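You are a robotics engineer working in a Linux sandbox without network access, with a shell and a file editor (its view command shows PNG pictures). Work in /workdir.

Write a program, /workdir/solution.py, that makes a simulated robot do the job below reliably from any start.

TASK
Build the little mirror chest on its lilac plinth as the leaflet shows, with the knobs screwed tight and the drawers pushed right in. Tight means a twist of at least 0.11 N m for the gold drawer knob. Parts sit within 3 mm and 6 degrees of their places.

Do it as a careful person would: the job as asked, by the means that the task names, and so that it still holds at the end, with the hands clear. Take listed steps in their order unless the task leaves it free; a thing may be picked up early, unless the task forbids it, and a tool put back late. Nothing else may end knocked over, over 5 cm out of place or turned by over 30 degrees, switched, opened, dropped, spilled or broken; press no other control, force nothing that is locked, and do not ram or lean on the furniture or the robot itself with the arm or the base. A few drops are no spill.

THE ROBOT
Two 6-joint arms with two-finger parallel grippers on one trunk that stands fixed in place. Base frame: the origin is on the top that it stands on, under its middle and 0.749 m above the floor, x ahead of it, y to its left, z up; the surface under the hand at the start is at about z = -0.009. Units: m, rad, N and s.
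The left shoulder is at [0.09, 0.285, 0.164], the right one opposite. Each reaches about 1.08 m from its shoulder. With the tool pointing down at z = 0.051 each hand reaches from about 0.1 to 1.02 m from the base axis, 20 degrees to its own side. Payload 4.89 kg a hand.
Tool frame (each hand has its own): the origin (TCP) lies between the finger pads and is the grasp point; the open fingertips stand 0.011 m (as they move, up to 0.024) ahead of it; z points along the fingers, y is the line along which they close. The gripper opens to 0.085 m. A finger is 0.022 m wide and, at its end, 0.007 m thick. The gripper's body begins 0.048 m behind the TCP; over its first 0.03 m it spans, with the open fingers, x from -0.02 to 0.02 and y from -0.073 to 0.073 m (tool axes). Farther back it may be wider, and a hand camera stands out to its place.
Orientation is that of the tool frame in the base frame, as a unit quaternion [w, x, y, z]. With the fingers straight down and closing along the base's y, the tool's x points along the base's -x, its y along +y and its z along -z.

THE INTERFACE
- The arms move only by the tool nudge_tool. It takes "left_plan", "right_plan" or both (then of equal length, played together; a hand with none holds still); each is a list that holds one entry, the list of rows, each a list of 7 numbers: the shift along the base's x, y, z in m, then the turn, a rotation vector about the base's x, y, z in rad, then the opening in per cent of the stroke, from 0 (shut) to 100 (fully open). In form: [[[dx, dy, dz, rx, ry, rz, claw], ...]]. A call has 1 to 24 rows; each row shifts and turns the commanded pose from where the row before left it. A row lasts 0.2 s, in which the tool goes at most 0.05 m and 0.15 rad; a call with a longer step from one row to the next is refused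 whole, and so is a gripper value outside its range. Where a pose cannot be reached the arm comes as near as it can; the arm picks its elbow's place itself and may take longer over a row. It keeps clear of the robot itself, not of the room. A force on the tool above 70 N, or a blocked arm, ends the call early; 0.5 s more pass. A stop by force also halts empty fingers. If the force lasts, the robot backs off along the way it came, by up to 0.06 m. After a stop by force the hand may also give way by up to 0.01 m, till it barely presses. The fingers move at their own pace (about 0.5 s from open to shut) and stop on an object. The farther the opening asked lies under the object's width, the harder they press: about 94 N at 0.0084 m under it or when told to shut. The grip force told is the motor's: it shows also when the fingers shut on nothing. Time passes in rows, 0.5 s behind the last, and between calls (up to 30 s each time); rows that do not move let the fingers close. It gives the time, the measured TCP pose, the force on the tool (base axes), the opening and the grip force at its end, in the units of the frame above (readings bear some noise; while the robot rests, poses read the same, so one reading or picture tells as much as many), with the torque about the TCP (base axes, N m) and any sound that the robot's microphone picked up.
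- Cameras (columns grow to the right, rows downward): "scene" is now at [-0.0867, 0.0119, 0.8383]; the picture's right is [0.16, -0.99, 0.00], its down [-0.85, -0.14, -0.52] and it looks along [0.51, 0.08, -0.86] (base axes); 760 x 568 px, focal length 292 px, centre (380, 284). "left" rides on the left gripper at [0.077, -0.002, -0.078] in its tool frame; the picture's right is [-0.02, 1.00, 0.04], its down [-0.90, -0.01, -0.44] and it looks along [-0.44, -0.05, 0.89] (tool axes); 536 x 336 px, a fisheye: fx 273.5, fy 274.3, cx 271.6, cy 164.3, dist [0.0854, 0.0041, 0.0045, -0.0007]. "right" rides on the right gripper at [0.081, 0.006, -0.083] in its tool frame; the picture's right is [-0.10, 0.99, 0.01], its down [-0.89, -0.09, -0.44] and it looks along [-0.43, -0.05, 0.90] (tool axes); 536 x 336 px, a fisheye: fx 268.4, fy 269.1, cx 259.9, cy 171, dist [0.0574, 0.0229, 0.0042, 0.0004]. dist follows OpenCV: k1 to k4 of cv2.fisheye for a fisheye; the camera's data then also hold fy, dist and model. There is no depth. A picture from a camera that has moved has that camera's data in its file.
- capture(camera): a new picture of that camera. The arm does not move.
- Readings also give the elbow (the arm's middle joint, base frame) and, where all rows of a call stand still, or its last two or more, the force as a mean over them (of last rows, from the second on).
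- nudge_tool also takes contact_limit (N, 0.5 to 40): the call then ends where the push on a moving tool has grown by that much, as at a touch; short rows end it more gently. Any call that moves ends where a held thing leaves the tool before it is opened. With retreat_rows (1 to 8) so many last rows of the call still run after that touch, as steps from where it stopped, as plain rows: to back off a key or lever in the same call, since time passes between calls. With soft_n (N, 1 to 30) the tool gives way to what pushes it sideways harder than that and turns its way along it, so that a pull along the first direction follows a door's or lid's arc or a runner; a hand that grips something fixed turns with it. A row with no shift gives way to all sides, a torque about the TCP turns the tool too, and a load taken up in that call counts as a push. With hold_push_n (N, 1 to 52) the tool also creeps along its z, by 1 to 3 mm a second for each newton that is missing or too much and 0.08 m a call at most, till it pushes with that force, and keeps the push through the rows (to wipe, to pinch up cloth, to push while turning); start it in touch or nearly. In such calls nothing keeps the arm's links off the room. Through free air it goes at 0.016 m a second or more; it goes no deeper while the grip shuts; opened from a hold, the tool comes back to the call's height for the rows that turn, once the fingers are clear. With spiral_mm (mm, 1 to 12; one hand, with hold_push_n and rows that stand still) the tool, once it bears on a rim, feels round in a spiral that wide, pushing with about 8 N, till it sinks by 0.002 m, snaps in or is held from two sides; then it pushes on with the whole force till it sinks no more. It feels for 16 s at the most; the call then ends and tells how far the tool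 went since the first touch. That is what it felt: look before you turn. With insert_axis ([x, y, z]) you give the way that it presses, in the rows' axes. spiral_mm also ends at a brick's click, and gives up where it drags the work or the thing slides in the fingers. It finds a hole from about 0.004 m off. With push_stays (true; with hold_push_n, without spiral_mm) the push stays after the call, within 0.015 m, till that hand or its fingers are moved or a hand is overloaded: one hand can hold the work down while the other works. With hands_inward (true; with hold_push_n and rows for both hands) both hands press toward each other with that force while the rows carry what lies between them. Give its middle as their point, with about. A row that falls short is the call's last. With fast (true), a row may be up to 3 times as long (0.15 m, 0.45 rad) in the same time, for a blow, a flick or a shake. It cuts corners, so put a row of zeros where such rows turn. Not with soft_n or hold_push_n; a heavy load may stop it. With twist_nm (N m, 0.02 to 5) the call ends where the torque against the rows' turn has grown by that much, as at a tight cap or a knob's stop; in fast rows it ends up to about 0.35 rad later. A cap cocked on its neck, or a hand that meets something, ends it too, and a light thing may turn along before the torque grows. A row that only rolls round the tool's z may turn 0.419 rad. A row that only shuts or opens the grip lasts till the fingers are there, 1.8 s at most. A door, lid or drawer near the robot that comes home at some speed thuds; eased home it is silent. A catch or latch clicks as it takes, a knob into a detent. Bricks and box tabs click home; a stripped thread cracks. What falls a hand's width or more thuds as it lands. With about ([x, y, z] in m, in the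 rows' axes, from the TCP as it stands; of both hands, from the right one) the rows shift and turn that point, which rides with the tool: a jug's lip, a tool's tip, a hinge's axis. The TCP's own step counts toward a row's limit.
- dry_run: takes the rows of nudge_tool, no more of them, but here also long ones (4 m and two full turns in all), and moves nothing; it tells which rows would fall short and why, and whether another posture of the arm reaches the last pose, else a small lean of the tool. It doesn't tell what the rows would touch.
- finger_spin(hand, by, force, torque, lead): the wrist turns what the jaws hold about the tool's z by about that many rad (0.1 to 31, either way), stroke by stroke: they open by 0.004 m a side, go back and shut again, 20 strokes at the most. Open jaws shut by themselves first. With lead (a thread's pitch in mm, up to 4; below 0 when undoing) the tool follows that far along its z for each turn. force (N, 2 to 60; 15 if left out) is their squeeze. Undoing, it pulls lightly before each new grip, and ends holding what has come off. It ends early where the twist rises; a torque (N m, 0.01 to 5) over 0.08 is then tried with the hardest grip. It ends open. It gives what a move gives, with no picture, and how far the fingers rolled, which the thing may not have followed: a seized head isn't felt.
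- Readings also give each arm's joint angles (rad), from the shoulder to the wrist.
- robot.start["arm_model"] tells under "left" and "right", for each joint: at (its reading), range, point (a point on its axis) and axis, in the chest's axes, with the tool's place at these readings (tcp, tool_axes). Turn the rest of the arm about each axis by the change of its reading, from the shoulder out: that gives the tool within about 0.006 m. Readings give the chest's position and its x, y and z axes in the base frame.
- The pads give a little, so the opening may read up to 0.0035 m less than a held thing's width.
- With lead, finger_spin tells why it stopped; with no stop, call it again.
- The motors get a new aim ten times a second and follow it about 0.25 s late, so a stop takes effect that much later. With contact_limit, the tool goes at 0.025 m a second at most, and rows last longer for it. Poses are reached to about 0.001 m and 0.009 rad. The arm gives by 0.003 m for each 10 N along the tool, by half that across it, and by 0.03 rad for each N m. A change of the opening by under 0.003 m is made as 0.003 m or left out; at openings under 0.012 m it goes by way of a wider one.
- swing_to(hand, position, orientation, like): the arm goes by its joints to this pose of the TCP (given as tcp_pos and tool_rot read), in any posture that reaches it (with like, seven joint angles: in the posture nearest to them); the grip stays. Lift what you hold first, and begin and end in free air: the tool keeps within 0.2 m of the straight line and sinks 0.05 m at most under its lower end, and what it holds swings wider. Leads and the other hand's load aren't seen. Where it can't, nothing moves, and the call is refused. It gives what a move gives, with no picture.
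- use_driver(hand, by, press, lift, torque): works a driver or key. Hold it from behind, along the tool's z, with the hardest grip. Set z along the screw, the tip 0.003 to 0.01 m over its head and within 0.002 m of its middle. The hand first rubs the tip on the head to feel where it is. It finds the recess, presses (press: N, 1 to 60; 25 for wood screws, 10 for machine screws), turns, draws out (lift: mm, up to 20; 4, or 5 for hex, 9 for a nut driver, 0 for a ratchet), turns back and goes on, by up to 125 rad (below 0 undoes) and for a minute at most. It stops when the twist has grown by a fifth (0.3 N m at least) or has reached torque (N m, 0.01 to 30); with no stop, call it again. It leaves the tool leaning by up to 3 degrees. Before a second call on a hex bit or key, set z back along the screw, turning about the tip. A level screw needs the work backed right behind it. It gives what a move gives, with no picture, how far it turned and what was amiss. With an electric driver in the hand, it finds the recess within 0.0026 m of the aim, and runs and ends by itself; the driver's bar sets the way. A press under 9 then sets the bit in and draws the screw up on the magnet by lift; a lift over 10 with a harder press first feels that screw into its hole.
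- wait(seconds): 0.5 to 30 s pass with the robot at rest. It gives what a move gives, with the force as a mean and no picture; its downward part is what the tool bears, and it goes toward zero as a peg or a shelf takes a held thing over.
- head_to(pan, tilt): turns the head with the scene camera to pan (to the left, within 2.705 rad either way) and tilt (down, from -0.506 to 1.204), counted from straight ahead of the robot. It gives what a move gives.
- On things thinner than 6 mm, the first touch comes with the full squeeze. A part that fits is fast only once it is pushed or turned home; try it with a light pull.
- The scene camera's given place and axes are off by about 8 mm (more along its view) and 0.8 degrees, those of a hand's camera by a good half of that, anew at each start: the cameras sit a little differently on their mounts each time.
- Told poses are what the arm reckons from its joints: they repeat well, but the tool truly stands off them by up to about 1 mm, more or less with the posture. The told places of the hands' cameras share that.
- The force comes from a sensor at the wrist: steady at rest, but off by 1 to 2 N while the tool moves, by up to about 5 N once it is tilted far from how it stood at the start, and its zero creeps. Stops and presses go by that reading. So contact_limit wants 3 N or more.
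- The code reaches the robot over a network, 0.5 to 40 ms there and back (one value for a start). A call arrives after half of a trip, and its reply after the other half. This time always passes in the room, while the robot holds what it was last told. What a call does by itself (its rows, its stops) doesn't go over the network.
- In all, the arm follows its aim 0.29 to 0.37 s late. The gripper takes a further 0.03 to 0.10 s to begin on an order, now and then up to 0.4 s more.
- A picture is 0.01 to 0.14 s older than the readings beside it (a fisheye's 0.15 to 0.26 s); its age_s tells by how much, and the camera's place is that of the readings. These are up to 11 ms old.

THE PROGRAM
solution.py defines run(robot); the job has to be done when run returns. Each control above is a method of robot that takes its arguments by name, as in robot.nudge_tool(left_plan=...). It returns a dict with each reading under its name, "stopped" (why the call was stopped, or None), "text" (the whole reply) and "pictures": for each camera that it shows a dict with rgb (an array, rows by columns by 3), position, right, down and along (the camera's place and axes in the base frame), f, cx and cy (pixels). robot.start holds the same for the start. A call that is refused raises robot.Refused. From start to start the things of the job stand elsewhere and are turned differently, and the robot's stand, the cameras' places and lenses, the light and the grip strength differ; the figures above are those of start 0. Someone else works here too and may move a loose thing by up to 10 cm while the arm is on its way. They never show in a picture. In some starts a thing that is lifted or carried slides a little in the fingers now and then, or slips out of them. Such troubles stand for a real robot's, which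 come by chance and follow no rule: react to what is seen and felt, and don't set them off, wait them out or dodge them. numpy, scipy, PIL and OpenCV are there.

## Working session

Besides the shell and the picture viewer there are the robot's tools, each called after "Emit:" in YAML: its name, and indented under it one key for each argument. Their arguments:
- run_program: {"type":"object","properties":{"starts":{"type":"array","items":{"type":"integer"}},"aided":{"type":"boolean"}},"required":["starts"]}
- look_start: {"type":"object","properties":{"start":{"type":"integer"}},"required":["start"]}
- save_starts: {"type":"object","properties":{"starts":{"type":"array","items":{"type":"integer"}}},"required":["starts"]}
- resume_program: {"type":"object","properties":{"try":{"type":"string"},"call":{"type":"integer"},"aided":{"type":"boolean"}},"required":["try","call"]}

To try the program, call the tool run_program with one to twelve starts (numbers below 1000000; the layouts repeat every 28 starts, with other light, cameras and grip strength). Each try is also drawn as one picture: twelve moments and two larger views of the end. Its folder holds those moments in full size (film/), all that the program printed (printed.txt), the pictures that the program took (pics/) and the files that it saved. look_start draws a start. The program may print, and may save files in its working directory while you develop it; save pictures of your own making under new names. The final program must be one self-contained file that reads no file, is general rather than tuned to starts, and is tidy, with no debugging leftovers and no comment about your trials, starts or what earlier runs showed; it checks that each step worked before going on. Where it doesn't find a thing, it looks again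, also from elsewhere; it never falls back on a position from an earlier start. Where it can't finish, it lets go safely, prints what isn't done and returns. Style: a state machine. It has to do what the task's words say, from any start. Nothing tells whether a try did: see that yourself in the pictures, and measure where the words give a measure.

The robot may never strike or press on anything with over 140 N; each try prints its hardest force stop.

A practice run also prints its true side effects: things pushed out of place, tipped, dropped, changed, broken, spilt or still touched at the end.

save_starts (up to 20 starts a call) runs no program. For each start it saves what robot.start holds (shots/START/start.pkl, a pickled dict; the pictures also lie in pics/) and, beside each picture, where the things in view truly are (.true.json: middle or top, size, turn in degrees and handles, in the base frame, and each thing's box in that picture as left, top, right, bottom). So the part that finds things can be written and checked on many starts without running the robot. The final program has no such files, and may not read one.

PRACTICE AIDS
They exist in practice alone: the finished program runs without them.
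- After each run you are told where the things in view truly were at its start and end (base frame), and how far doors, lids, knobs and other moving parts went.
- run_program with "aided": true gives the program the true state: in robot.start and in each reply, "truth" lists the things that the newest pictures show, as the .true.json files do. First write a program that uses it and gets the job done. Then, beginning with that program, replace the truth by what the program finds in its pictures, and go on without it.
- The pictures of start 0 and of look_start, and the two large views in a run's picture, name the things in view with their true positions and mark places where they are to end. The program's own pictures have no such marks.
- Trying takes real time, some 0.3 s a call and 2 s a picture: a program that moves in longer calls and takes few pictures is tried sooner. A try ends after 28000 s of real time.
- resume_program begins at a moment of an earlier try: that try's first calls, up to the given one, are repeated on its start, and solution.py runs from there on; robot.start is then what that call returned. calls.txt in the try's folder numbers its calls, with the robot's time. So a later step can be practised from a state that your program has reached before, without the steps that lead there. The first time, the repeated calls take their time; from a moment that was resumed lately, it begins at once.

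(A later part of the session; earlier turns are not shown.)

```bash
cd /workdir && cat src/a_poses.py src/b_shapes.py src/c_parts.py
```

```text
"""Build the little mirror chest in the order of its leaflet.

The parts are found by colour and outline and located by fitting their edges in
the pictures of the hand cameras. Grasps and paths are planned against a model
of the desk. A state machine fetches, fits and checks one part after the other.
"""
import copy
import functools
import itertools
from collections import namedtuple

import cv2
import numpy as np
from scipy import ndimage
from scipy.sparse import csgraph
from scipy.spatial.transform import Rotation

MM = 0.001
DEG = np.pi / 180
EX, EY, EZ = np.eye(3)
SIDES = ("left", "right")
CORNERS = np.array(list(itertools.product((-1, 1), repeat=3)))


class Trouble(Exception):
    """A step did not work out; the state machine decides how to go on."""


# ------------------------------------------------------------------ poses (4 x 4, often stacked)

def norm(v):
    return np.linalg.norm(v, axis=-1)


def dot(a, b):
    return (a * b).sum(-1)


def unit(v):
    v = np.asarray(v, float)
    return v / np.maximum(norm(v), 1e-12)[..., None]


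def heading(angle):
    """The level direction at that angle from the x axis."""
    return np.stack([np.cos(angle), np.sin(angle), np.zeros_like(angle, float)], -1)


def pose(position=(0, 0, 0), axes=np.eye(3)):
    position, axes = np.asarray(position, float), np.asarray(axes, float)
    T = np.zeros(np.broadcast_shapes(position.shape[:-1], axes.shape[:-2]) + (4, 4))
    T[..., :3, :3], T[..., :3, 3], T[..., 3, 3] = axes, position, 1
    return T


def facing(position, y, z):
    """The pose whose z axis is z and whose y axis is as near to y as may be."""
    z = unit(z)
    x = unit(np.cross(y, z))
    return pose(position, np.stack(np.broadcast_arrays(x, np.cross(z, x), z), -1))


def turned(vector, about=(0, 0, 0)):
    """A turn by a rotation vector about a point."""
    axes = Rotation.from_rotvec(vector).as_matrix()
    about = np.asarray(about, float)
    return pose(about - axes @ about, axes)


def moved(step):
    """The pose that a shift and a rotation vector (six numbers) stand for."""
    step = np.asarray(step, float)
    return pose(step[..., :3], Rotation.from_rotvec(step[..., 3:]).as_matrix())


def step_between(a, b):
    """The shift and the rotation vector, in the outer axes, that lead from pose a to pose b."""
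    turn = Rotation.from_matrix(b[..., :3, :3] @ np.swapaxes(a[..., :3, :3], -1, -2))
    return np.concatenate([b[..., :3, 3] - a[..., :3, 3], turn.as_rotvec()], -1)


def apart(a, b):
    """The distance and the angle between two poses."""
    step = step_between(a, b)
    return norm(step[..., :3]), norm(step[..., 3:])


def between(a, b, count):
    """Evenly spaced poses on the straight way from a (left out) to b."""
    steps = np.arange(1, count + 1)[:, None] / count * step_between(a, b)
    return pose(a[:3, 3] + steps[:, :3], moved(steps)[:, :3, :3] @ a[:3, :3])


def scaled(T, scale):
    return pose(T[:3, 3] * scale, T[:3, :3])


def inverse(T):
    axes = np.swapaxes(T[..., :3, :3], -1, -2)
    return pose(-(axes @ T[..., :3, 3:])[..., 0], axes)


def apply(T, points):
    if T.ndim == 2:
        return np.asarray(points) @ T[:3, :3].T + T[:3, 3]
    return points @ np.swapaxes(T[:, :3, :3], 1, 2) + T[:, None, :3, 3]


# ------------------------------------------------------------------ shapes

Solid = namedtuple("Solid", "colour low high round")


def box(colour, x, y, z):
    """A block in mm; each extent is a (from, to) pair or a centred length."""
    low, high = np.array([(-e / 2, e / 2) if np.isscalar(e) else sorted(e) for e in (x, y, z)]).T
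    return Solid(colour, low * MM, high * MM, False)


def disc(colour, diameter, z):
    return box(colour, diameter, diameter, z)._replace(round=True)


class Shape:
    """Blocks and upright cylinders, less those of the colour "hole", with points on their
    edges and faces."""

    def __init__(self, solids, spacing=3 * MM, rounding=0.0):
        self.solids, self.rounding = solids, rounding
        self.colours = np.array([solid.colour for solid in solids])
        self.middles = np.array([(solid.low + solid.high) / 2 for solid in solids])
        self.halves = np.array([(solid.high - solid.low) / 2 for solid in solids])
        self.round = np.array([solid.round for solid in solids])
        self.full = self.colours != "hole"
        self.low = (self.middles - self.halves)[self.full].min(0)
        self.high = (self.middles + self.halves)[self.full].max(0)
        self.middle, self.radius = (self.low + self.high) / 2, norm(self.high - self.low) / 2
        if spacing:
            self.sample_edges(spacing)
            self.sample_faces(1.5 * spacing)

    def gaps(self, points):
        """The signed distance from each point to each solid."""
        q = np.abs(points[..., None, :] - self.middles)
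        if self.round.any():
            q[..., 0] = np.where(self.round, np.hypot(q[..., 0], q[..., 1]), q[..., 0])
            q[..., 1] *= ~self.round
        q -= self.halves
        return norm(np.maximum(q, 0)) + np.minimum(q.max(-1), 0)

    def contains(self, points):
        inside = self.gaps(points) < 0
        return inside[..., self.full].any(-1) & ~inside[..., ~self.full].any(-1)

    def blocks(self, eye, points):
        """Whether the shape lies between the eye and each point."""
        halves = self.halves[self.full]
        start = (eye - self.middles[self.full]) / halves
        ray = (points - eye)[:, None] / halves
        ray[np.abs(ray) < 1e-9] = 1e-9
        near = ((-np.sign(ray) - start) / ray).max(2)
        far = ((np.sign(ray) - start) / ray).min(2)
        if self.round.any():
            a, b = dot(ray[..., :2], ray[..., :2]), dot(ray[..., :2], start[:, :2])
            square = b * b - a * (dot(start[:, :2], start[:, :2]) - 1)
            root = np.where(self.round[self.full], np.sign(square) * np.abs(square) ** 0.5, np.inf)
            near, far = np.maximum(near, (-b - root) / a), np.minimum(far, (-b + root) / a)
        return ((near < far) & (far > 0) & (near < 1)).any(1)

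    def sample_edges(self, spacing):
        """Points on the outer edges, with each edge's direction and its two faces' normals."""
        samples = []
        for middle, half, is_round in zip(self.middles, self.halves, self.round):
            if is_round:
                rays = heading(np.linspace(0, 2 * np.pi, 8 + int(6 * half[0] / spacing))[1:])
                samples += [(middle + half * (ray + end * EZ), ray, EZ)
                            for ray in rays for end in (-1, 1)]
                continue
            for k, (i, j) in itertools.product(range(3), itertools.product((-1, 1), repeat=2)):
                along, u, v = np.roll(np.eye(3), -k, 0)
                count = max(1, round(2 * half[k] / spacing))
                samples += [(middle + half * (share * along + i * u + j * v), u, v)
                            for share in (np.arange(count) + 0.5) * 2 / count - 1]
        points, u, v = np.moveaxis(np.array(samples), 1, 0)
        around = np.stack([u + v, u - v, -u - v, v - u], 1)
        filled = self.contains(points[:, None] + around * 0.05 * MM)
        keep = (filled.sum(1) == 1) & (self.colour_at(points) != "pink")
        out = -(around * filled[..., None]).sum(1)
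        self.edge_points, self.edge_ways = points[keep], np.cross(u, v)[keep]
        self.edge_faces = np.stack([w * dot(w, out)[:, None] for w in (u, v)], 1)[keep]

    def sample_faces(self, spacing):
        """Points just off the outer faces, with their colours."""
        faces = []
        for middle, half, is_round in zip(self.middles, self.halves, self.round):
            counts = np.ceil(2 * half / spacing).astype(int)
            for k, end in itertools.product(range(3), (-1, 1)):
                shares = [(np.arange(n) + 0.5) * 2 / n - 1 for n in counts]
                shares[k] = [end]
                grid = np.array(list(itertools.product(*shares)))
                out = np.tile(end * np.eye(3)[k], (len(grid), 1))
                if is_round:
                    grid[:, :2] = unit(grid[:, :2]) * np.abs(grid[:, :2]).max(1, keepdims=True)
                    out = out if k == 2 else unit(grid * [1, 1, 0])
                points, lift = middle + half * grid, out * 0.05 * MM
                faces.append((points + lift)[self.contains(points - lift) & ~self.contains(points + lift)])
        self.face_points = np.vstack(faces)
        self.face_colours = self.colour_at(self.face_points)

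    def colour_at(self, points):
        return self.colours[self.full][self.gaps(points)[:, self.full].argmin(1)]

    def outline(self, eye):
        """The edges and the cylinders' contours as seen from the eye: points where they appear,
        points just off the surface there, their directions, and the way out across a silhouette."""
        views = dot(self.edge_faces, (eye - self.edge_points)[:, None])
        crease = (views > 0).all(1, keepdims=True)
        shares = unit(np.where(crease, 1, np.abs(views[:, ::-1])))
        out = self.edge_faces.sum(1)
        parts = [(self.edge_points + self.rounding * ((shares - 1)[..., None] * self.edge_faces).sum(1),
                  self.edge_points + out * 0.02 * MM, self.edge_ways, out * ~crease)]
        for middle, half in zip(self.middles[self.round], self.halves[self.round]):
            x, y = (eye - middle)[:2]
            swing = np.arccos(min(1, half[0] / np.hypot(x, y)))
            out = heading(np.arctan2(y, x) + np.repeat([-swing, swing], 4))
            points = middle + half * (out + np.tile([-0.6, -0.2, 0.2, 0.6], 2)[:, None] * EZ)
            parts.append((points, points + out * 0.02 * MM, np.tile(EZ, (8, 1)), out))
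        return map(np.vstack, zip(*parts))


class Thing:
    """A shape at some pose and scale."""

    def __init__(self, shape, where, scale=1.0):
        self.shape, self.pose, self.scale = shape, where, scale

    def at(self, x=0, y=0, z=0):
        """The thing's frame, shifted by mm of its drawing."""
        return self.pose @ pose(np.array([x, y, z]) * MM * self.scale)

    def to_world(self, points):
        return apply(self.pose, points * self.scale)

    def to_own(self, points):
        return (points - self.pose[:3, 3]) @ self.pose[:3, :3] / self.scale

    @property
    def middle(self):
        return self.to_world(self.shape.middle)

    def gap(self, points, far):
        """The distance from each point to the thing, or far if it is more than that."""
        own = self.to_own(points)
        margin = far / self.scale
        near = ((own > self.shape.low - margin) & (own < self.shape.high + margin)).all(-1)
        gap = np.full(near.shape, far)
        if near.any():
            gap[near] = self.shape.gaps(own[near])[:, self.shape.full].min(1) * self.scale
        return np.minimum(gap, far)

    def hides(self, eye, points):
        hidden = norm(np.cross(unit(points - eye), self.middle - eye)) < self.shape.radius * self.scale
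        if hidden.any():
            hidden[hidden] = self.shape.blocks(self.to_own(eye), self.to_own(points[hidden]))
        return hidden


def fingertip(width):
    """How far the fingertips stand ahead of the TCP at that opening."""
    return np.sqrt(0.0575 ** 2 - (width / 2 - 0.0057) ** 2) - 0.033


def finger_solids(width):
    """Both fingers with their links, in the tool frame."""
    y, z = width / 2 / MM, fingertip(width) / MM
    blocks = [(22, y, y + 8, z - 38, z), (22, y + 6, y + 14, z - 38, z - 15),
              (28, y + 2, y + 22, z - 45, z - 28), (40, y + 1, y + 15, z - 58, z - 38),
              (28, y + 15, y + 32, z - 58, z - 39), (40, 0, y + 8, -75, z - 56),
              (24, y + 18, y / 2 + 52, z - 72, z - 54), (24, 30, y / 4 + 62, -94, z - 70)]
    return [box("black", wide, (side * inner, side * outer), (back, front))
            for wide, inner, outer, back, front in blocks for side in (1, -1)]


HAND_BODY = [disc("black", 80, (-150, -66)), box("black", (36, 96), 36, (-108, -66)),
             box("black", (-62, -36), 36, (-108, -78))]


@functools.lru_cache(maxsize=None)
def hand_model(width_mm):
    """The hand's shape at that opening and points that cover it."""
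    shape = Shape(finger_solids(width_mm * MM) + HAND_BODY, 5 * MM)
    corners = (shape.middles[:, None] + shape.halves[:, None] * CORNERS).reshape(-1, 3)
    points = np.vstack([corners, shape.edge_points, shape.face_points])
    cell = np.where(points[:, 2:] > -0.015, 4.5 * MM, 13 * MM)
    return shape, points[np.unique(np.round(points / cell) * cell, axis=0, return_index=True)[1]]


def hand_at(tool, width):
    return Thing(hand_model(round(width / MM))[0], tool)


# ------------------------------------------------------------------ the kit, in mm at scale 1

WALL_XS, BAY_XS, POST_XS = (-94.5, -31.5, 31.5, 94.5), (-63, 0, 63), (-56, 56)


def slots(z):
    return [box("hole", 197, (33.5, 41.5), z)] + [box("hole", (x - 4, x + 4), (-40.5, 30.5), z) for x in WALL_XS]


PLINTH = Shape([box("lilac", 209.7, 93.7, (3.2, 16)), *slots((10, 16))])
LONG_WALL = Shape([box("white", 196, 7, (0, 57))], rounding=1.3 * MM)
SHORT_WALL = Shape([box("white", 7, 70, (0, 57))], 2 * MM, 1.3 * MM)
TOP = Shape([box("lilac", 209.7, 93.8, (0, 8)), box("lilac", 143.8, (8.1, 31.9), (8, 26)), *slots((0, 5))]
            + [box("hole", (x - 5.45, x + 5.45), (14.55, 25.45), (15, 26)) for x in POST_XS])
DRAWER = Shape([box("wood", 53, (-22, 19), (0, 71)), box("white", 54, 44, (66, 72)),
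                disc("steel", 5, (72, 80)), box("hole", 47, (-19, 19), (3, 66))], 2 * MM, 0.4 * MM)
KNOB = Shape([disc("gold", 20.3, (7, 17.8)), disc("gold", 14.7, (0, 7))], 1.5 * MM, 1.5 * MM)
POST = Shape([box("white", 16, 16, (10, 84)), box("hole", (2, 8), 6.2, (10, 84)),
              box("wood", (-6, 1), 7, (84, 91)), box("wood", 10, 10, (0, 10))], 2 * MM, 0.5 * MM)
PANE = Shape([box("mirror", 107, 5, (0, 71))], rounding=0.6 * MM)
RAIL = Shape([box("lilac", 140, 18, (0, 16)), box("pink", 30, 8, (16, 41.6))], rounding=0.5 * MM)
WALL_RACK = Shape([box("wood", 230, 150, (0, 14))])
POST_RACK = Shape([box("wood", 250, 50, (0, 14))])

Kind = namedtuple("Kind", "name shape twins grips tips depth")
Grip = namedtuple("Grip", "site width depth tilt cost")
TILTS = (0, 15, -15, 30, -30, 45, -45)


def grips(site, closing, width, depth, tilts=TILTS, pointing=-EZ):
    """Ways to pinch a part at a site, with the fingers reaching that deep past it (all in mm).

    The fingers point as given, turned about the closing line by each of the tilts (degrees).
    """
    return [Grip(facing(np.array(site) * MM, flip * closing, turned(closing * tilt * DEG)[:3, :3] @ pointing),
                 width * MM, depth * MM, tilt * DEG, abs(tilt - tilts[0]) / 15)
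            for tilt in tilts for flip in (1, -1)]


def twins(shape, *axes, steps=2):
    """The turns after which a part looks the same."""
    return [pose()] + [turned(axis * 2 * np.pi * k / steps, shape.middle) for axis in axes for k in range(1, steps)]


def tips(xs, ys, z=0):
    """The points of a part that enter its seat first."""
    return np.array(list(itertools.product(xs, ys, [z]))) * MM


KINDS = {kind.name: kind for kind in (
    Kind("long wall", LONG_WALL, twins(LONG_WALL, EX, EY, EZ), grips((0, 0, 57), EY, 7, 28),
         tips((-98, 98), [0]), 6 * MM),
    Kind("short wall", SHORT_WALL, twins(SHORT_WALL, EX, EY, EZ), grips((0, 0, 57), EX, 7, 28),
         tips([0], (-35, 35)), 6 * MM),
    Kind("top", TOP, twins(TOP), grips((0, 20, 26), EY, 24, 15, TILTS[:5]),
         np.vstack([tips(WALL_XS, (-40, 30)), tips((-98, 98), [37.5])]), 6 * MM),
    Kind("drawer", DRAWER, twins(DRAWER), grips((0, 0, 69), -EX, 54, 16, (45, 35, 55, 25, 65)),
         tips((-26.5, 26.5), [0]), 74 * MM),
    Kind("knob", KNOB, twins(KNOB, EZ, steps=12), grips((0, 0, 18), EX, 20, 15.3, (45,)),
         tips([0], [0]), 8 * MM),
    Kind("post", POST, twins(POST), [grip for closing in (EY, EX) for grip in grips((0, 0, 84), closing, 16, 28)],
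         tips((-5, 5), (-5, 5)), 10 * MM),
    Kind("pane", PANE, twins(PANE, EX, EY, EZ), grips((0, 0, 71), EY, 5, 28),
         tips((-53.5, 53.5), [0]), 74 * MM),
    Kind("rail", RAIL, twins(RAIL, EZ), grips((0, 0, 16), EY, 18, 13, TILTS[:5]),
         tips((-58.5, 58.5), [0]), 7 * MM))}


class Part(Thing):
    """A part of the kit."""

    def __init__(self, kind, where, scale):
        super().__init__(kind.shape, where, scale)
        self.kind = kind

    @property
    def twins(self):
        return np.array([scaled(twin, self.scale) for twin in self.kind.twins])

    def tool_for(self, grip):
        """The tool's pose in the part's frame."""
        reach = (grip.depth * self.scale - 11 * MM * abs(np.sin(grip.tilt))) / np.cos(grip.tilt)
        return scaled(grip.site, self.scale) @ pose(EZ * (reach - fingertip(grip.width * self.scale)))


class Place:
    """Where a part belongs, in the plinth's frame. It goes in against its own z axis."""

    def __init__(self, kind, position, y=EY, z=EZ):
        self.kind, self.pose, self.part = KINDS[kind], facing(np.array(position) * MM, y, z), None


def leaflet():
    """The places, step by step."""
    return [[Place("long wall", (0, 37.5, 10))],
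            [Place("short wall", (x, -5, 10)) for x in WALL_XS],
            [Place("top", (0, 0, 61))],
            [Place("drawer", (x, 34, 38), EZ, -EY) for x in BAY_XS],
            [Place("knob", (x, -38, 38), EZ, -EY) for x in BAY_XS],
            [Place("post", (x, 20, 77), -np.sign(x) * EY) for x in POST_XS],
            [Place("pane", (0, 20, 87))],
            [Place("rail", (0, 20, 161))]]
```

```bash
cd /workdir && cat src/d_arm.py src/e_desk.py
```

```text
# ------------------------------------------------------------------ the arms

class Linkage:
    """Closed-form kinematics of an arm in its elbow-up posture; the left one is a mirror image."""

    JOINTS = [0, 1, 3, 4, 5, 6]
    RADII = np.array([0.075] * 3 + [0.07] * 2 + [0.055] * 7 + [0.065] * 3 + [0.045] * 8 + [0.055] * 9)
    UPPER, LOWER, WRIST = slice(0, 15), slice(15, 23), slice(23, None)

    def __init__(self, model, chest):
        points = np.array(model["point"])[self.JOINTS]
        axes = np.array(model["axis"])[self.JOINTS]
        self.low, self.high = np.array(model["range"])[self.JOINTS].T
        self.base = points[0] + chest
        self.mirror = np.array([1, np.sign(axes[0, 2]), 1])
        self.shoulder, self.elbow, _, self.offset = (points[1:5] - points[0]) @ axes[1] * self.mirror[1]
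        self.upper, self.lower = norm(np.cross(np.diff(points[1:4], axis=0), axes[1]))
        self.wrist = abs((points[5] - points[4]) @ axes[4])
        self.hand = abs((model["tcp"] - points[4]) @ axes[5])

    def solve(self, tools):
        """The joint angles for each tool pose, and how far they keep from limits and singularities."""
        x, z = tools[:, :3, 0] * self.mirror, tools[:, :3, 2] * self.mirror
        centre = (tools[:, :3, 3] - self.base) * self.mirror - self.hand * z
        aside = np.arcsin(np.clip(self.offset / norm(centre[:, :2]), 0, 1))
        pan = np.arctan2(centre[:, 1], centre[:, 0]) - aside
        out, across = heading(pan), heading(pan + np.pi / 2)
        link = unit(np.cross(z, across))
        end = centre - self.wrist * link
        u, v = dot(end, out), end[:, 2]
        cosine = (u * u + v * v - self.upper ** 2 - self.lower ** 2) / (2 * self.upper * self.lower)
        bend = np.arccos(np.clip(cosine, -1, 1))
        lift = np.arctan2(u, v) - np.arctan2(self.lower * np.sin(bend), self.upper + self.lower * cosine)
        pitch = lift + bend + np.arctan2(link[:, 2], dot(link, out))
        yaw = np.arccos(np.clip(dot(z, across), -1, 1))
        roll = np.arctan2(-dot(x, np.cross(z, link)), -dot(x, link))
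        joints = np.stack([pan, lift, bend, pitch, yaw, roll], 1)
        margins = np.c_[joints - self.low, self.high - joints, bend - 0.4, yaw - 0.4, 2.74 - yaw, 0.85 - aside]
        return joints, margins.min(1) - 0.05

    def place(self, joints):
        """The tool pose and the middles of the spheres that cover the arm, for each set of angles."""
        pan, lift, bend, pitch, yaw, roll = joints.T[..., None]
        out, across = heading(pan[:, 0]), heading(pan[:, 0] + np.pi / 2)
        elbow = self.upper * (np.sin(lift) * out + np.cos(lift) * EZ)
        end = elbow + self.lower * (np.sin(lift + bend) * out + np.cos(lift + bend) * EZ)
        link = np.cos(lift + bend - pitch) * out - np.sin(lift + bend - pitch) * EZ
        z = np.cos(yaw) * across + np.sin(yaw) * np.cross(across, link)
        x = -np.cos(roll) * link - np.sin(roll) * np.cross(z, link)
        knee = end + self.offset * across
        centre = knee + self.wrist * link
        spheres = ([0 * out - height * EZ for height in (0.12, 0.06, 0)]
                   + [share * self.shoulder * across for share in (0.5, 1)]
                   + [self.shoulder * across + k / 8 * elbow for k in range(1, 8)]
                   + [elbow + share * self.shoulder * across for share in (1, 0.5, 0.1)]
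                   + [elbow + self.elbow * across + k / 9 * (end - elbow) for k in range(1, 9)]
                   + [end + share * self.offset * across for share in (0, 0.5)]
                   + [knee + share * self.wrist * link for share in (-0.15, 0.4)]
                   + [centre + length * z for length in (-0.015, 0.01, 0.035, 0.06, 0.085)])
        x, z, tcp = x * self.mirror, z * self.mirror, (centre + self.hand * z) * self.mirror
        tools = pose(tcp + self.base, np.stack([x, np.cross(z, x), z], -1))
        return tools, np.stack(spheres, 1) * self.mirror + self.base

    def sweep(self, start, goal):
        """The tool poses, a row apart, on the straight way in joint space from start to goal."""
        (a, b), _ = self.solve(np.array([start, goal]))
        shares = np.linspace(0, 1, 60)
        fine = self.place(a + shares[:, None] * (b - a))[0]
        lengths, angles = apart(fine[:-1], fine[1:])
        rows = np.r_[0, np.cumsum(np.maximum(lengths / Arm.ROW_LENGTH, angles / Arm.ROW_ANGLE))]
        shares = np.interp(np.linspace(0, rows[-1], int(rows[-1]) + 2)[1:-1], rows, shares)
        return np.array([*self.place(a + shares[:, None] * (b - a))[0], goal])


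class Link:
    """The robot's controls, with the newest readings kept."""

    def __init__(self, robot):
        self.robot, self.readings = robot, dict(robot.start)

    def call(self, control, **arguments):
        try:
            reply = getattr(self.robot, control)(**arguments)
        except self.robot.Refused as refusal:
            raise Trouble(f"{control} was refused: {refusal}") from refusal
        self.readings.update(reply)
        return reply


class Arm:
    """One arm with its gripper. The aim is the commanded pose, the tool the measured one."""

    ROW_LENGTH, ROW_ANGLE, ROWS = 0.044, 0.135, 24
    STROKE = 0.0853
    RESOLUTION = np.array([MM] * 3 + [0.5 * DEG] * 3)

    def __init__(self, link, side):
        self.link, self.side = link, side
        self.linkage = Linkage(link.readings["arm_model"][side], link.readings["chest position"])
        self.aim, self.opening = self.tool, self.STROKE
        self.load, self.hold, self.busy = None, None, False

    def reading(self, name):
        return np.array(self.link.readings[f"{self.side}_{name}"], float)

    @property
    def tool(self):
        return pose(self.reading("tcp_pos"), Rotation.from_quat(np.roll(self.reading("tool_rot"), -1)).as_matrix())

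    @property
    def force(self):
        return self.reading("wrist_force")

    @property
    def width(self):
        return float(self.reading("grip_width"))

    @property
    def joints(self):
        return self.reading("joint angles")[Linkage.JOINTS]

    @property
    def spheres(self):
        return self.linkage.place(self.joints[None])[1][0]

    @property
    def hand(self):
        return hand_at(self.tool, self.width)

    def play(self, path, **options):
        """Command the poses of the path, one a row. Tells whether the robot stopped early."""
        path = np.array(path)
        claw = float(np.clip(100 * self.opening / self.STROKE, 0, 100))
        stopped = False
        for first in range(0, len(path), self.ROWS):
            poses = np.array([self.aim, *path[first:first + self.ROWS]])
            rows = [[*row, claw] for row in step_between(poses[:-1], poses[1:]).tolist()]
            stopped = bool(self.link.call("nudge_tool", **{f"{self.side}_plan": [rows]}, **options)["stopped"])
            self.aim = self.tool if stopped or "hold_push_n" in options else poses[-1]
            if self.load:
                self.load.pose = self.tool @ self.hold
            if stopped:
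                break
            distance, angle = apart(self.aim, self.tool)
            if distance > 0.025 or angle > 0.1:
                self.aim = self.tool
                raise Trouble(f"the {self.side} arm fell short of its aim")
        return stopped

    def follow(self, path):
        """Go along a path through free air."""
        if self.play(path):
            raise Trouble(f"the {self.side} arm was stopped on its way: {self.link.readings['stopped']}")

    def line(self, start, goal, pace=1.0):
        distance, angle = apart(start, goal)
        return between(start, goal, 1 + int(max(distance / self.ROW_LENGTH, angle / self.ROW_ANGLE) / pace))

    def glide(self, goal, pace=1.0, **options):
        """Go straight to the goal. Tells whether the robot stopped early."""
        return self.play(self.line(self.aim, goal, pace), **options)

    def rest(self, rows=2):
        self.play([self.aim] * rows)

    def settle(self, goal):
        """In free air, come as near to the goal as the motors' resolution allows."""
        self.follow([*self.line(self.aim, goal), goal])
        for _ in range(2):
            self.aim = self.tool
            error = step_between(self.aim, goal) / self.RESOLUTION
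            if np.abs(error).max() < 0.65:
                break
            step = np.round(error) * self.RESOLUTION
            self.play([pose(step[:3]) @ turned(step[3:], self.aim[:3, 3]) @ self.aim] * 2)
        self.aim = self.tool

    def grip(self, opening):
        self.opening = min(opening, self.STROKE)
        self.rest(1)


# ------------------------------------------------------------------ the desk and the ways across it

CORNER = Shape([box("wall", (-20, 300), 4000, 4000), box("wall", 4000, (-20, 300), 4000)], None)
POLE = Shape([box("grey", (-110, 45), 70, (0, 130)), disc("grey", 120, (-20, 45)), box("grey", (-110, -20), 70, (0, 900))], None)
BASE_PLATE = Shape([box("grey", 200, 200, (-20, 18))], None)
LEAFLET_LEAN = 30 * DEG


class Desk:
    """What is known to stand on and around the desk."""

    FAR = 0.03
    PARKED = np.array([[pan, lift, bend, pitch, np.pi / 2, 0] for pan, lift, bend, pitch in (
        (0, -0.35, 1.2, 0.9), (0.5, 0, 0.8, 0.9), (1.1, 0.05, 0.7, 0.9), (-0.6, -0.35, 0.9, 0.6))])

    def __init__(self, arms):
        self.arms, self.height = arms, 0.0
        self.things = []
        self.fixtures = [Thing(POLE, pose()), *(Thing(BASE_PLATE, pose(arm.linkage.base * [1, 1, 0])) for arm in arms)]

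    def other(self, arm):
        return self.arms[arm is self.arms[0]]

    def parkings(self, arm):
        return arm.linkage.place(self.PARKED)[0]

    def clearance(self, arm, tools, width, load=None, things=None, beside=None):
        """How far the arm, the hand and its load keep from everything else, for each tool pose.

        load is a thing posed in the tool frame, and beside the other hand (out of the way if left
        out). A pose out of reach counts as -1.
        """
        tools = np.reshape(tools, (-1, 4, 4))
        joints, margins = arm.linkage.solve(tools)
        result = np.full(len(tools), -1.0)
        reached = margins > 0
        if not reached.any():
            return result
        tools, radii = tools[reached], Linkage.RADII
        spheres = arm.linkage.place(joints[reached])[1]
        own = hand_model(round(width / MM))[1]
        if load:
            own = np.vstack([own, load.to_world(load.shape.edge_points[::2])])
        points = apply(tools, own)
        gaps = [points[..., 2] - self.height, (spheres[..., 2] - radii - self.height)[:, Linkage.WRIST]]
        things = [thing for thing in (self.things if things is None else things) if thing is not arm.load]
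        for thing in things + self.fixtures + ([beside] if beside else []):
            near = thing.gap(tools[:, :3, 3], 1.0) < norm(own).max() + self.FAR
            gap = np.full((len(tools), 1), self.FAR)
            gap[near, 0] = thing.gap(points[near], self.FAR).min(1)
            gaps += [gap, (thing.gap(spheres, 0.11) - radii)[:, 5:]]
        other = self.other(arm).linkage
        others = other.place(other.solve(beside.pose[None])[0])[1] if beside else other.place(self.PARKED)[1][:1, :3]
        few, trunk, wrist, upper = points[:, ::7], slice(0, Linkage.WRIST.start), Linkage.WRIST, Linkage.UPPER
        for a, b, reach in ((few, spheres[:, trunk], 0.015 + radii[trunk]),
                            (few, others, 0.005 + radii[:others.shape[1]]),
                            (spheres, others, 0.01 + radii[:, None] + radii[:others.shape[1]]),
                            (spheres[:, wrist], spheres[:, upper], radii[wrist, None] + radii[upper])):
            gaps.append((norm(a[:, :, None] - b[:, None]) - reach).min(2))
        result[reached] = np.min([gap.min(1) for gap in gaps], 0)
        Desk.last = gaps, things, beside  #!
        return result

    def lifted(self, tool, height, width, load=None):
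        """The pose, raised if need be till hand and load are that high above the desk."""
        lowest = apply(tool, hand_model(round(width / MM))[1])[:, 2].min()
        if load:
            lowest = min(lowest, apply(tool, load.to_world(load.shape.edge_points))[:, 2].min())
        return pose(EZ * max(0.0, self.height + height - lowest)) @ tool

    def route(self, arm, goal, beside):
        """A clear way for the arm: straight up, across in joint space, and straight down; or None."""
        width, load = max(arm.width, arm.opening), arm.load and Thing(arm.load.shape, arm.hold, arm.load.scale)
        clearance = functools.partial(self.clearance, arm, width=width, load=load, beside=beside)
        stops = np.array([arm.aim, goal] + [self.lifted(end, height, width, load)
                                            for height in (0.11, 0.16, 0.23) for end in (arm.aim, goal)])
        joints, rng = arm.linkage.solve(stops)[0], np.random.default_rng(0)
        detours = (rng.dirichlet([0.5] * 3, 60) @ [*joints[4:6], self.PARKED[0]] + rng.normal(0, 0.25, (60, 6)))
        stops = np.vstack([stops, arm.linkage.place(detours)[0]])
        joints, room = arm.linkage.solve(stops)[0], clearance(stops)
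        room[0] = max(room[0], 0)
        costs = norm((joints[:, None] - joints) * [2, 2, 2, 1, 1, 1]) + 0.05
        costs[:2] = np.where((np.arange(len(stops)) < 8) & (np.arange(len(stops)) % 2 == [[0], [1]]), costs[:2], np.inf)
        costs[room < np.where(np.arange(len(stops)) < 8, 0, 0.02)] = np.inf
        costs = np.maximum(costs, costs.T)

        @functools.lru_cache(maxsize=None)
        def leg(a, b):
            path = (arm.line if min(a, b) < 2 else arm.linkage.sweep)(stops[a], stops[b])
            return path if clearance(finer(stops[a], path)).min() >= min(room[a], room[b], 0.016) - 0.004 else None

        while True:
            before, way = csgraph.dijkstra(costs, indices=0, return_predecessors=True)[1], [1]
            while way[0] > 0:
                way.insert(0, before[way[0]])
            if way[0] < 0:
                return None
            blocked = next((pair for pair in zip(way, way[1:]) if leg(*pair) is None), None)
            if not blocked:
                return np.vstack([leg(*pair) for pair in zip(way, way[1:])])
            costs[blocked] = np.inf

    def travel(self, arm, goal):
        """Bring the arm to the goal; the other one gives way if it has to."""
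        other = self.other(arm)
        for spot in [other.aim, *([] if other.busy else self.parkings(other))]:
            path = self.route(arm, goal, hand_at(spot, other.width))
            if path is not None and (spot is other.aim or self.withdraw(other, spot)):
                return arm.follow(path)
        raise Trouble(f"the {arm.side} arm has no clear way")

    def withdraw(self, arm, spot):
        """Bring the arm to the spot if there is a clear way; tells whether there is."""
        path = self.route(arm, spot, self.other(arm).hand)
        if path is not None and apart(arm.aim, spot)[0] > 0.01:
            arm.follow(path)
        return path is not None

    def make_way(self, arm, tools, width):
        """Park the other arm where it is least in the way of these poses."""
        other = self.other(arm)
        spots = sorted(self.parkings(other), key=lambda spot: 0.001 * apart(spot, other.aim)[0]
                       - self.clearance(arm, tools, width, things=(), beside=hand_at(spot, other.width)).sum())
        if not any(self.withdraw(other, spot) for spot in spots):
            self.travel(other, spots[0])


def finer(start, path):
    return np.vstack([between(a, b, 2) for a, b in zip([start, *path], path)])
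```

```bash
cd /workdir && cat src/f_views.py
```

```text
# ------------------------------------------------------------------ pictures and edge fitting

Edges = namedtuple("Edges", "points pixels normals gains swells contrast")


class Camera:
    """The corrections to what the robot tells about one of its cameras."""

    DOUBT = np.array([5 * MM, 5 * MM, 8 * MM] + [0.7 * DEG] * 3 + [0.007, 0.005, 2, 2])

    def __init__(self):
        self.correct(np.zeros(10))

    def correct(self, values):
        self.mount, (self.zoom, self.bulge), self.slip = moved(values[:6]), values[6:8], values[8:]


class View:
    """One picture, with the hands (things) and arms (spheres) that stood in its way."""

    SAMPLES_PER_PIXEL, GAMMA = 2, 2.2

    def __init__(self, picture, camera, hands, spheres):
        self.picture, self.camera, self.hands, self.spheres = picture, camera, hands, spheres
        self.image = (np.asarray(picture["rgb"], np.float32) / 255) ** self.GAMMA
        self.told = facing(picture["position"], picture["down"], picture["along"])

    @property
    def pose(self):
        return self.told @ self.camera.mount

    @property
    def eye(self):
        return self.pose[:3, 3]

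    def project(self, points):
        data, camera, where = self.picture, self.camera, self.pose
        own = (points - where[:3, 3]) @ where[:3, :3]
        angle = np.minimum(np.arctan2(norm(own[..., :2]), own[..., 2]), 1.5)
        if data.get("dist") is None:
            radius = np.tan(angle)
        else:
            radius = angle * np.polyval([*data["dist"][::-1], 1], angle ** 2)
        radius = (radius + camera.bulge * angle ** 3) * (1 + camera.zoom)
        focal = [data["f"], data.get("fy", data["f"])]
        return unit(own[..., :2]) * radius[..., None] * focal + [data["cx"], data["cy"]] + camera.slip - 0.5

    def shows(self, points, things=()):
        """Whether each point lies in the picture with nothing in front of it."""
        pixels, eye = self.project(points), self.eye
        shown = ((pixels > 3) & (pixels < np.array(self.image.shape[1::-1]) - 4)).all(1)
        rays, centres = points[shown] - eye, self.spheres - eye
        depths = unit(rays) @ centres.T
        crossed = (dot(centres, centres) - depths ** 2 < np.tile(Linkage.RADII, 2) ** 2)
        shown[shown] = ~(crossed & (depths > 0) & (depths < norm(rays)[:, None])).any(1)
        for thing in [*things, *self.hands]:
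            if shown.any():
                shown[shown] = ~thing.hides(eye, points[shown])
        return shown

    @staticmethod
    def sample(image, pixels, smooth=cv2.INTER_LINEAR):
        if not len(pixels):
            return np.zeros(pixels.shape[:-1] + image.shape[2:])
        flat = pixels.reshape(len(pixels), -1, 2).astype(np.float32)
        values = cv2.remap(image, flat, None, smooth, borderMode=cv2.BORDER_REPLICATE)
        return values.reshape(pixels.shape[:-1] + image.shape[2:])

    def colours(self, points):
        return self.sample(self.image, self.project(points))

    def edges(self, thing, others, reach):
        """The visible edge points of a thing, and the contrast on a line of pixels across each.

        gains tell by how many pixels along that line a point moves for a shift in space, swells
        by how many it does if the thing looks thicker all round.
        """
        points, outside, ways, out = thing.shape.outline(thing.to_own(self.eye))
        shown = self.shows(thing.to_world(outside), [thing, *(other for other in others if other is not thing)])
        points, ways = thing.to_world(points[shown]), ways[shown] @ thing.pose[:3, :3].T
        pixels = self.project(points)
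        slopes = (self.project(points[:, None] + 1e-5 * np.eye(3)) - pixels[:, None]) / 1e-5
        along = unit(np.einsum("nij,ni->nj", slopes, ways))
        normals = along[:, ::-1] * [-1, 1]
        k = self.SAMPLES_PER_PIXEL
        offsets = np.arange(-reach * k - 1, reach * k + 2) / k
        grid = (pixels[:, None, None] + offsets[:, None, None] * normals[:, None, None]
                + np.arange(-2, 3)[:, None] * along[:, None, None])
        profile = self.sample(self.image, grid, cv2.INTER_CUBIC).mean(2)
        level = ndimage.maximum_filter1d(profile.mean(2), 6 * k + 1)[:, 1:-1].clip(0.003)
        contrast = norm(profile[:, 2:] - profile[:, :-2]) / (0.025 * np.sqrt(level) + 0.08 * level)
        gains = np.einsum("nij,nj->ni", slopes, normals)
        swells = np.sign(dot(gains, out[shown] @ thing.pose[:3, :3].T)) * norm(gains)
        return Edges(points, pixels, normals, gains, swells, contrast)


def nearest_peaks(contrast):
    """For each line of contrast: the offset in pixels of the likeliest edge, and a weight for it."""
    before, middle, after = contrast[:, :-2], contrast[:, 1:-1], contrast[:, 2:]
    peak = (middle >= before) & (middle > after)
    half = (middle.shape[1] - 1) / 2
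    offsets = np.arange(-half, half + 1) + peak * (after - before) / np.maximum(4 * middle - 2 * (after + before), 1e-9)
    merit = peak * middle / (middle + 1) * np.exp(-1.4 * (offsets / (half + 1)) ** 2)
    best = (np.arange(len(merit)), merit.argmax(1))
    strength = (middle * peak)[best]
    return offsets[best] / View.SAMPLES_PER_PIXEL, strength ** 2 / (strength ** 2 + 1)


def gather_edges(things, views, others, reach):
    others = list(dict.fromkeys([*things, *others]))
    return Edges(*map(np.concatenate, zip(*(view.edges(thing, others, reach) for view in views for thing in things))))


def on_edge(contrast):
    offsets, weights = nearest_peaks(contrast)
    return weights * (np.abs(offsets) < 0.8)


def edge_support(things, views, others):
    """For each visible edge point, how surely the views show an edge there."""
    return on_edge(gather_edges(things, views, others, 2).contrast)


def best_step(gains, contrast):
    """Search the steps that stay within the unit box for the one that puts most points on edges."""
    rng = np.random.default_rng(0)
    some = rng.permutation(len(gains))[:300]
    gains, merit = gains[some] * View.SAMPLES_PER_PIXEL, contrast[some] / (contrast[some] + 1.5)
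    steps = rng.uniform(-1, 1, (5000, 6)) * rng.uniform(0.3, 1.3, (5000, 1)).clip(0, 1)
    pixel = 1 / np.maximum(np.sqrt((gains ** 2).mean(0)), 8)
    for blur, kept in ((3, 60), (2, 20), (1, 6), (0.5, 1)):
        columns = np.rint(steps @ gains.T + merit.shape[1] // 2).astype(int).clip(0, merit.shape[1] - 1)
        scores = ndimage.gaussian_filter1d(merit, blur)[np.arange(len(merit)), columns].mean(1)
        best = steps[np.argsort(0.01 * dot(steps, steps) - scores)[:kept]]
        steps = np.vstack([best, np.repeat(best, 900 // kept, 0) + rng.normal(size=(900, 6)) * blur * pixel * 0.7])
    return best[0]


def fit(things, views, others, slack, frame=None):
    """Move the things as one till their edges lie on those in the views; tells the share that do.

    slack is how far they may shift and turn along the axes of the frame (level, at the first
    one's middle, if left out).
    """
    frame = pose(things[0].middle) if frame is None else frame
    starts, state = [thing.pose for thing in things], np.zeros(7)

    def measure(reach):
        shifted = frame @ moved(state[:6] * slack)
        for thing, start in zip(things, starts):
            thing.pose = shifted @ inverse(frame) @ start
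        edges = gather_edges(things, views, others, reach)
        levers = np.cross(edges.points - shifted[:3, 3], edges.gains)
        gains = np.c_[edges.gains @ frame[:3, :3], levers @ frame[:3, :3]] * slack
        return np.c_[gains, edges.swells * MM], edges.contrast

    gains, _ = measure(1)
    if len(gains) < 12:
        return 0.0
    reach = min(45, round(np.abs(gains[:, :6]).sum(1).max()) + 2)
    if reach > 4:
        gains, contrast = measure(reach)
        state[:6] = best_step(gains[:, :6], contrast)
    for reach in (3, 2, 2):
        gains, contrast = measure(reach)
        offsets, weights = nearest_peaks(contrast)
        step = np.zeros(7)
        for width in reach * np.array([1, 0.5, 0.35, 0.3]):
            weighted = gains.T * weights / (1 + ((offsets - gains @ step) / width) ** 2) ** 2
            step = np.linalg.solve(weighted @ gains + 6 * np.eye(7), weighted @ offsets - 6 * state)
        state[:6] += step[:6]
    support = on_edge(measure(2)[1])
    return float(support.sum() / max(len(support), 12))


def slack(shift, turn, rise=0.5, lean=0.15):
    """The slack (mm, degrees) of something that stands on a level surface."""
    return np.array([shift, shift, rise, 0, 0, 0]) * MM + np.array([0, 0, 0, lean, lean, turn]) * DEG


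def calibrate(plinth, views):
    """Adjust the cameras and the plinth's pose and scale till all views agree about the plinth.

    Tells the error that is left in each view, in pixels.
    """
    cameras = list(dict.fromkeys(view.camera for view in views))
    start, scale = plinth.pose, plinth.scale
    doubt = np.r_[slack(30, 10, 15, 0.05), 0.05, np.tile(np.r_[Camera.DOUBT, slack(0.5, 0.1, 0.5, 0.1)], len(cameras))]

    def adopt(state):
        """Apply the state; gives the plinth as each camera's arm reckons it."""
        values = state * doubt
        plinth.pose, plinth.scale = start @ moved(values[:6]), scale * (1 + values[6])
        seen = {}
        for camera, own in zip(cameras, values[7:].reshape(-1, 16)):
            camera.correct(own[:10])
            seen[camera] = Thing(PLINTH, plinth.pose @ moved(own[10:]), plinth.scale)
        return seen

    def sighting(view, freedom):
        alone = Thing(PLINTH, plinth.pose, plinth.scale)
        fit([alone], [view], (), freedom, facing(alone.middle, view.pose[:3, 1], alone.middle - view.eye))
        edges = view.edges(alone, (), 2)
        offsets, weights = nearest_peaks(edges.contrast)
        targets = edges.pixels + offsets[:, None] * edges.normals
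        return alone.to_own(edges.points), targets, edges.normals, weights / (1 + (offsets / 0.6) ** 2)

    def misses(state):
        seen = adopt(state)
        return [dot(view.project(seen[view.camera].to_world(points)) - targets, normals)
                for view, (points, targets, normals, _) in zip(views, sightings)]

    state = np.zeros(len(doubt))
    for freedom, widths in ((slack(16, 4, 20, 1), (20, 5, 2, 1)), (slack(2, 0.5, 3, 0.5), (1, 0.7, 0.7))):
        sightings = [sighting(view, freedom) for view in views]
        weights = np.concatenate([weights for *_, weights in sightings])
        for width in widths:
            now = np.concatenate(misses(state))
            gains = np.array([np.concatenate(misses(state + 1e-4 * e)) - now for e in np.eye(len(state))]) / 1e-4
            weighted = gains * weights / (1 + (now / width) ** 2) ** 2
            state -= np.linalg.solve(weighted @ gains.T + np.eye(len(state)), weighted @ now + state)
        errors = [np.median(np.abs(miss)) if len(miss) else 0.0 for miss in misses(state)]
    return np.array(errors)


class Eyes:
    """The scene camera and the two hand cameras."""

    def __init__(self, link, arms):
        self.link, self.arms = link, arms
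        self.cameras = {name: Camera() for name in (*SIDES, "scene")}
        self.mounts = {arm: inverse(arm.tool) @ self.view(arm.side).told for arm in arms}

    def view(self, name):
        hands = [Thing(Shape(finger_solids(arm.width), None), arm.tool) if arm.side == name
                 else hand_at(arm.tool, arm.width) for arm in self.arms]
        spheres = np.vstack([arm.spheres for arm in self.arms])
        return View(self.link.readings["pictures"][name], self.cameras[name], hands, spheres)

    def look(self, name):
        self.link.call("wait", seconds=0.5)
        self.link.call("capture", camera=name)
        return self.view(name)

    def aiming(self, arm, point, distance, roll, tilt=0, lean=0, right=0, down=0):
        """The tool pose in which the hand's camera sees the point so far right of and below its
        axis. The tool is rolled, and tilted toward lean, from the arm's bearing (all in degrees)."""
        x, y = (point - arm.linkage.base)[:2]
        roll, lean = np.arctan2(y, x) + arm.linkage.mirror[1] * np.array([roll, lean]) * DEG
        tool = facing((0, 0, 0), heading(roll + np.pi / 2), -np.cos(tilt * DEG) * EZ - np.sin(tilt * DEG) * heading(lean))
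        ray = unit([np.tan(right * DEG), np.tan(down * DEG), 1])
        return pose(point - apply(tool @ self.mounts[arm], distance * ray)) @ tool
```

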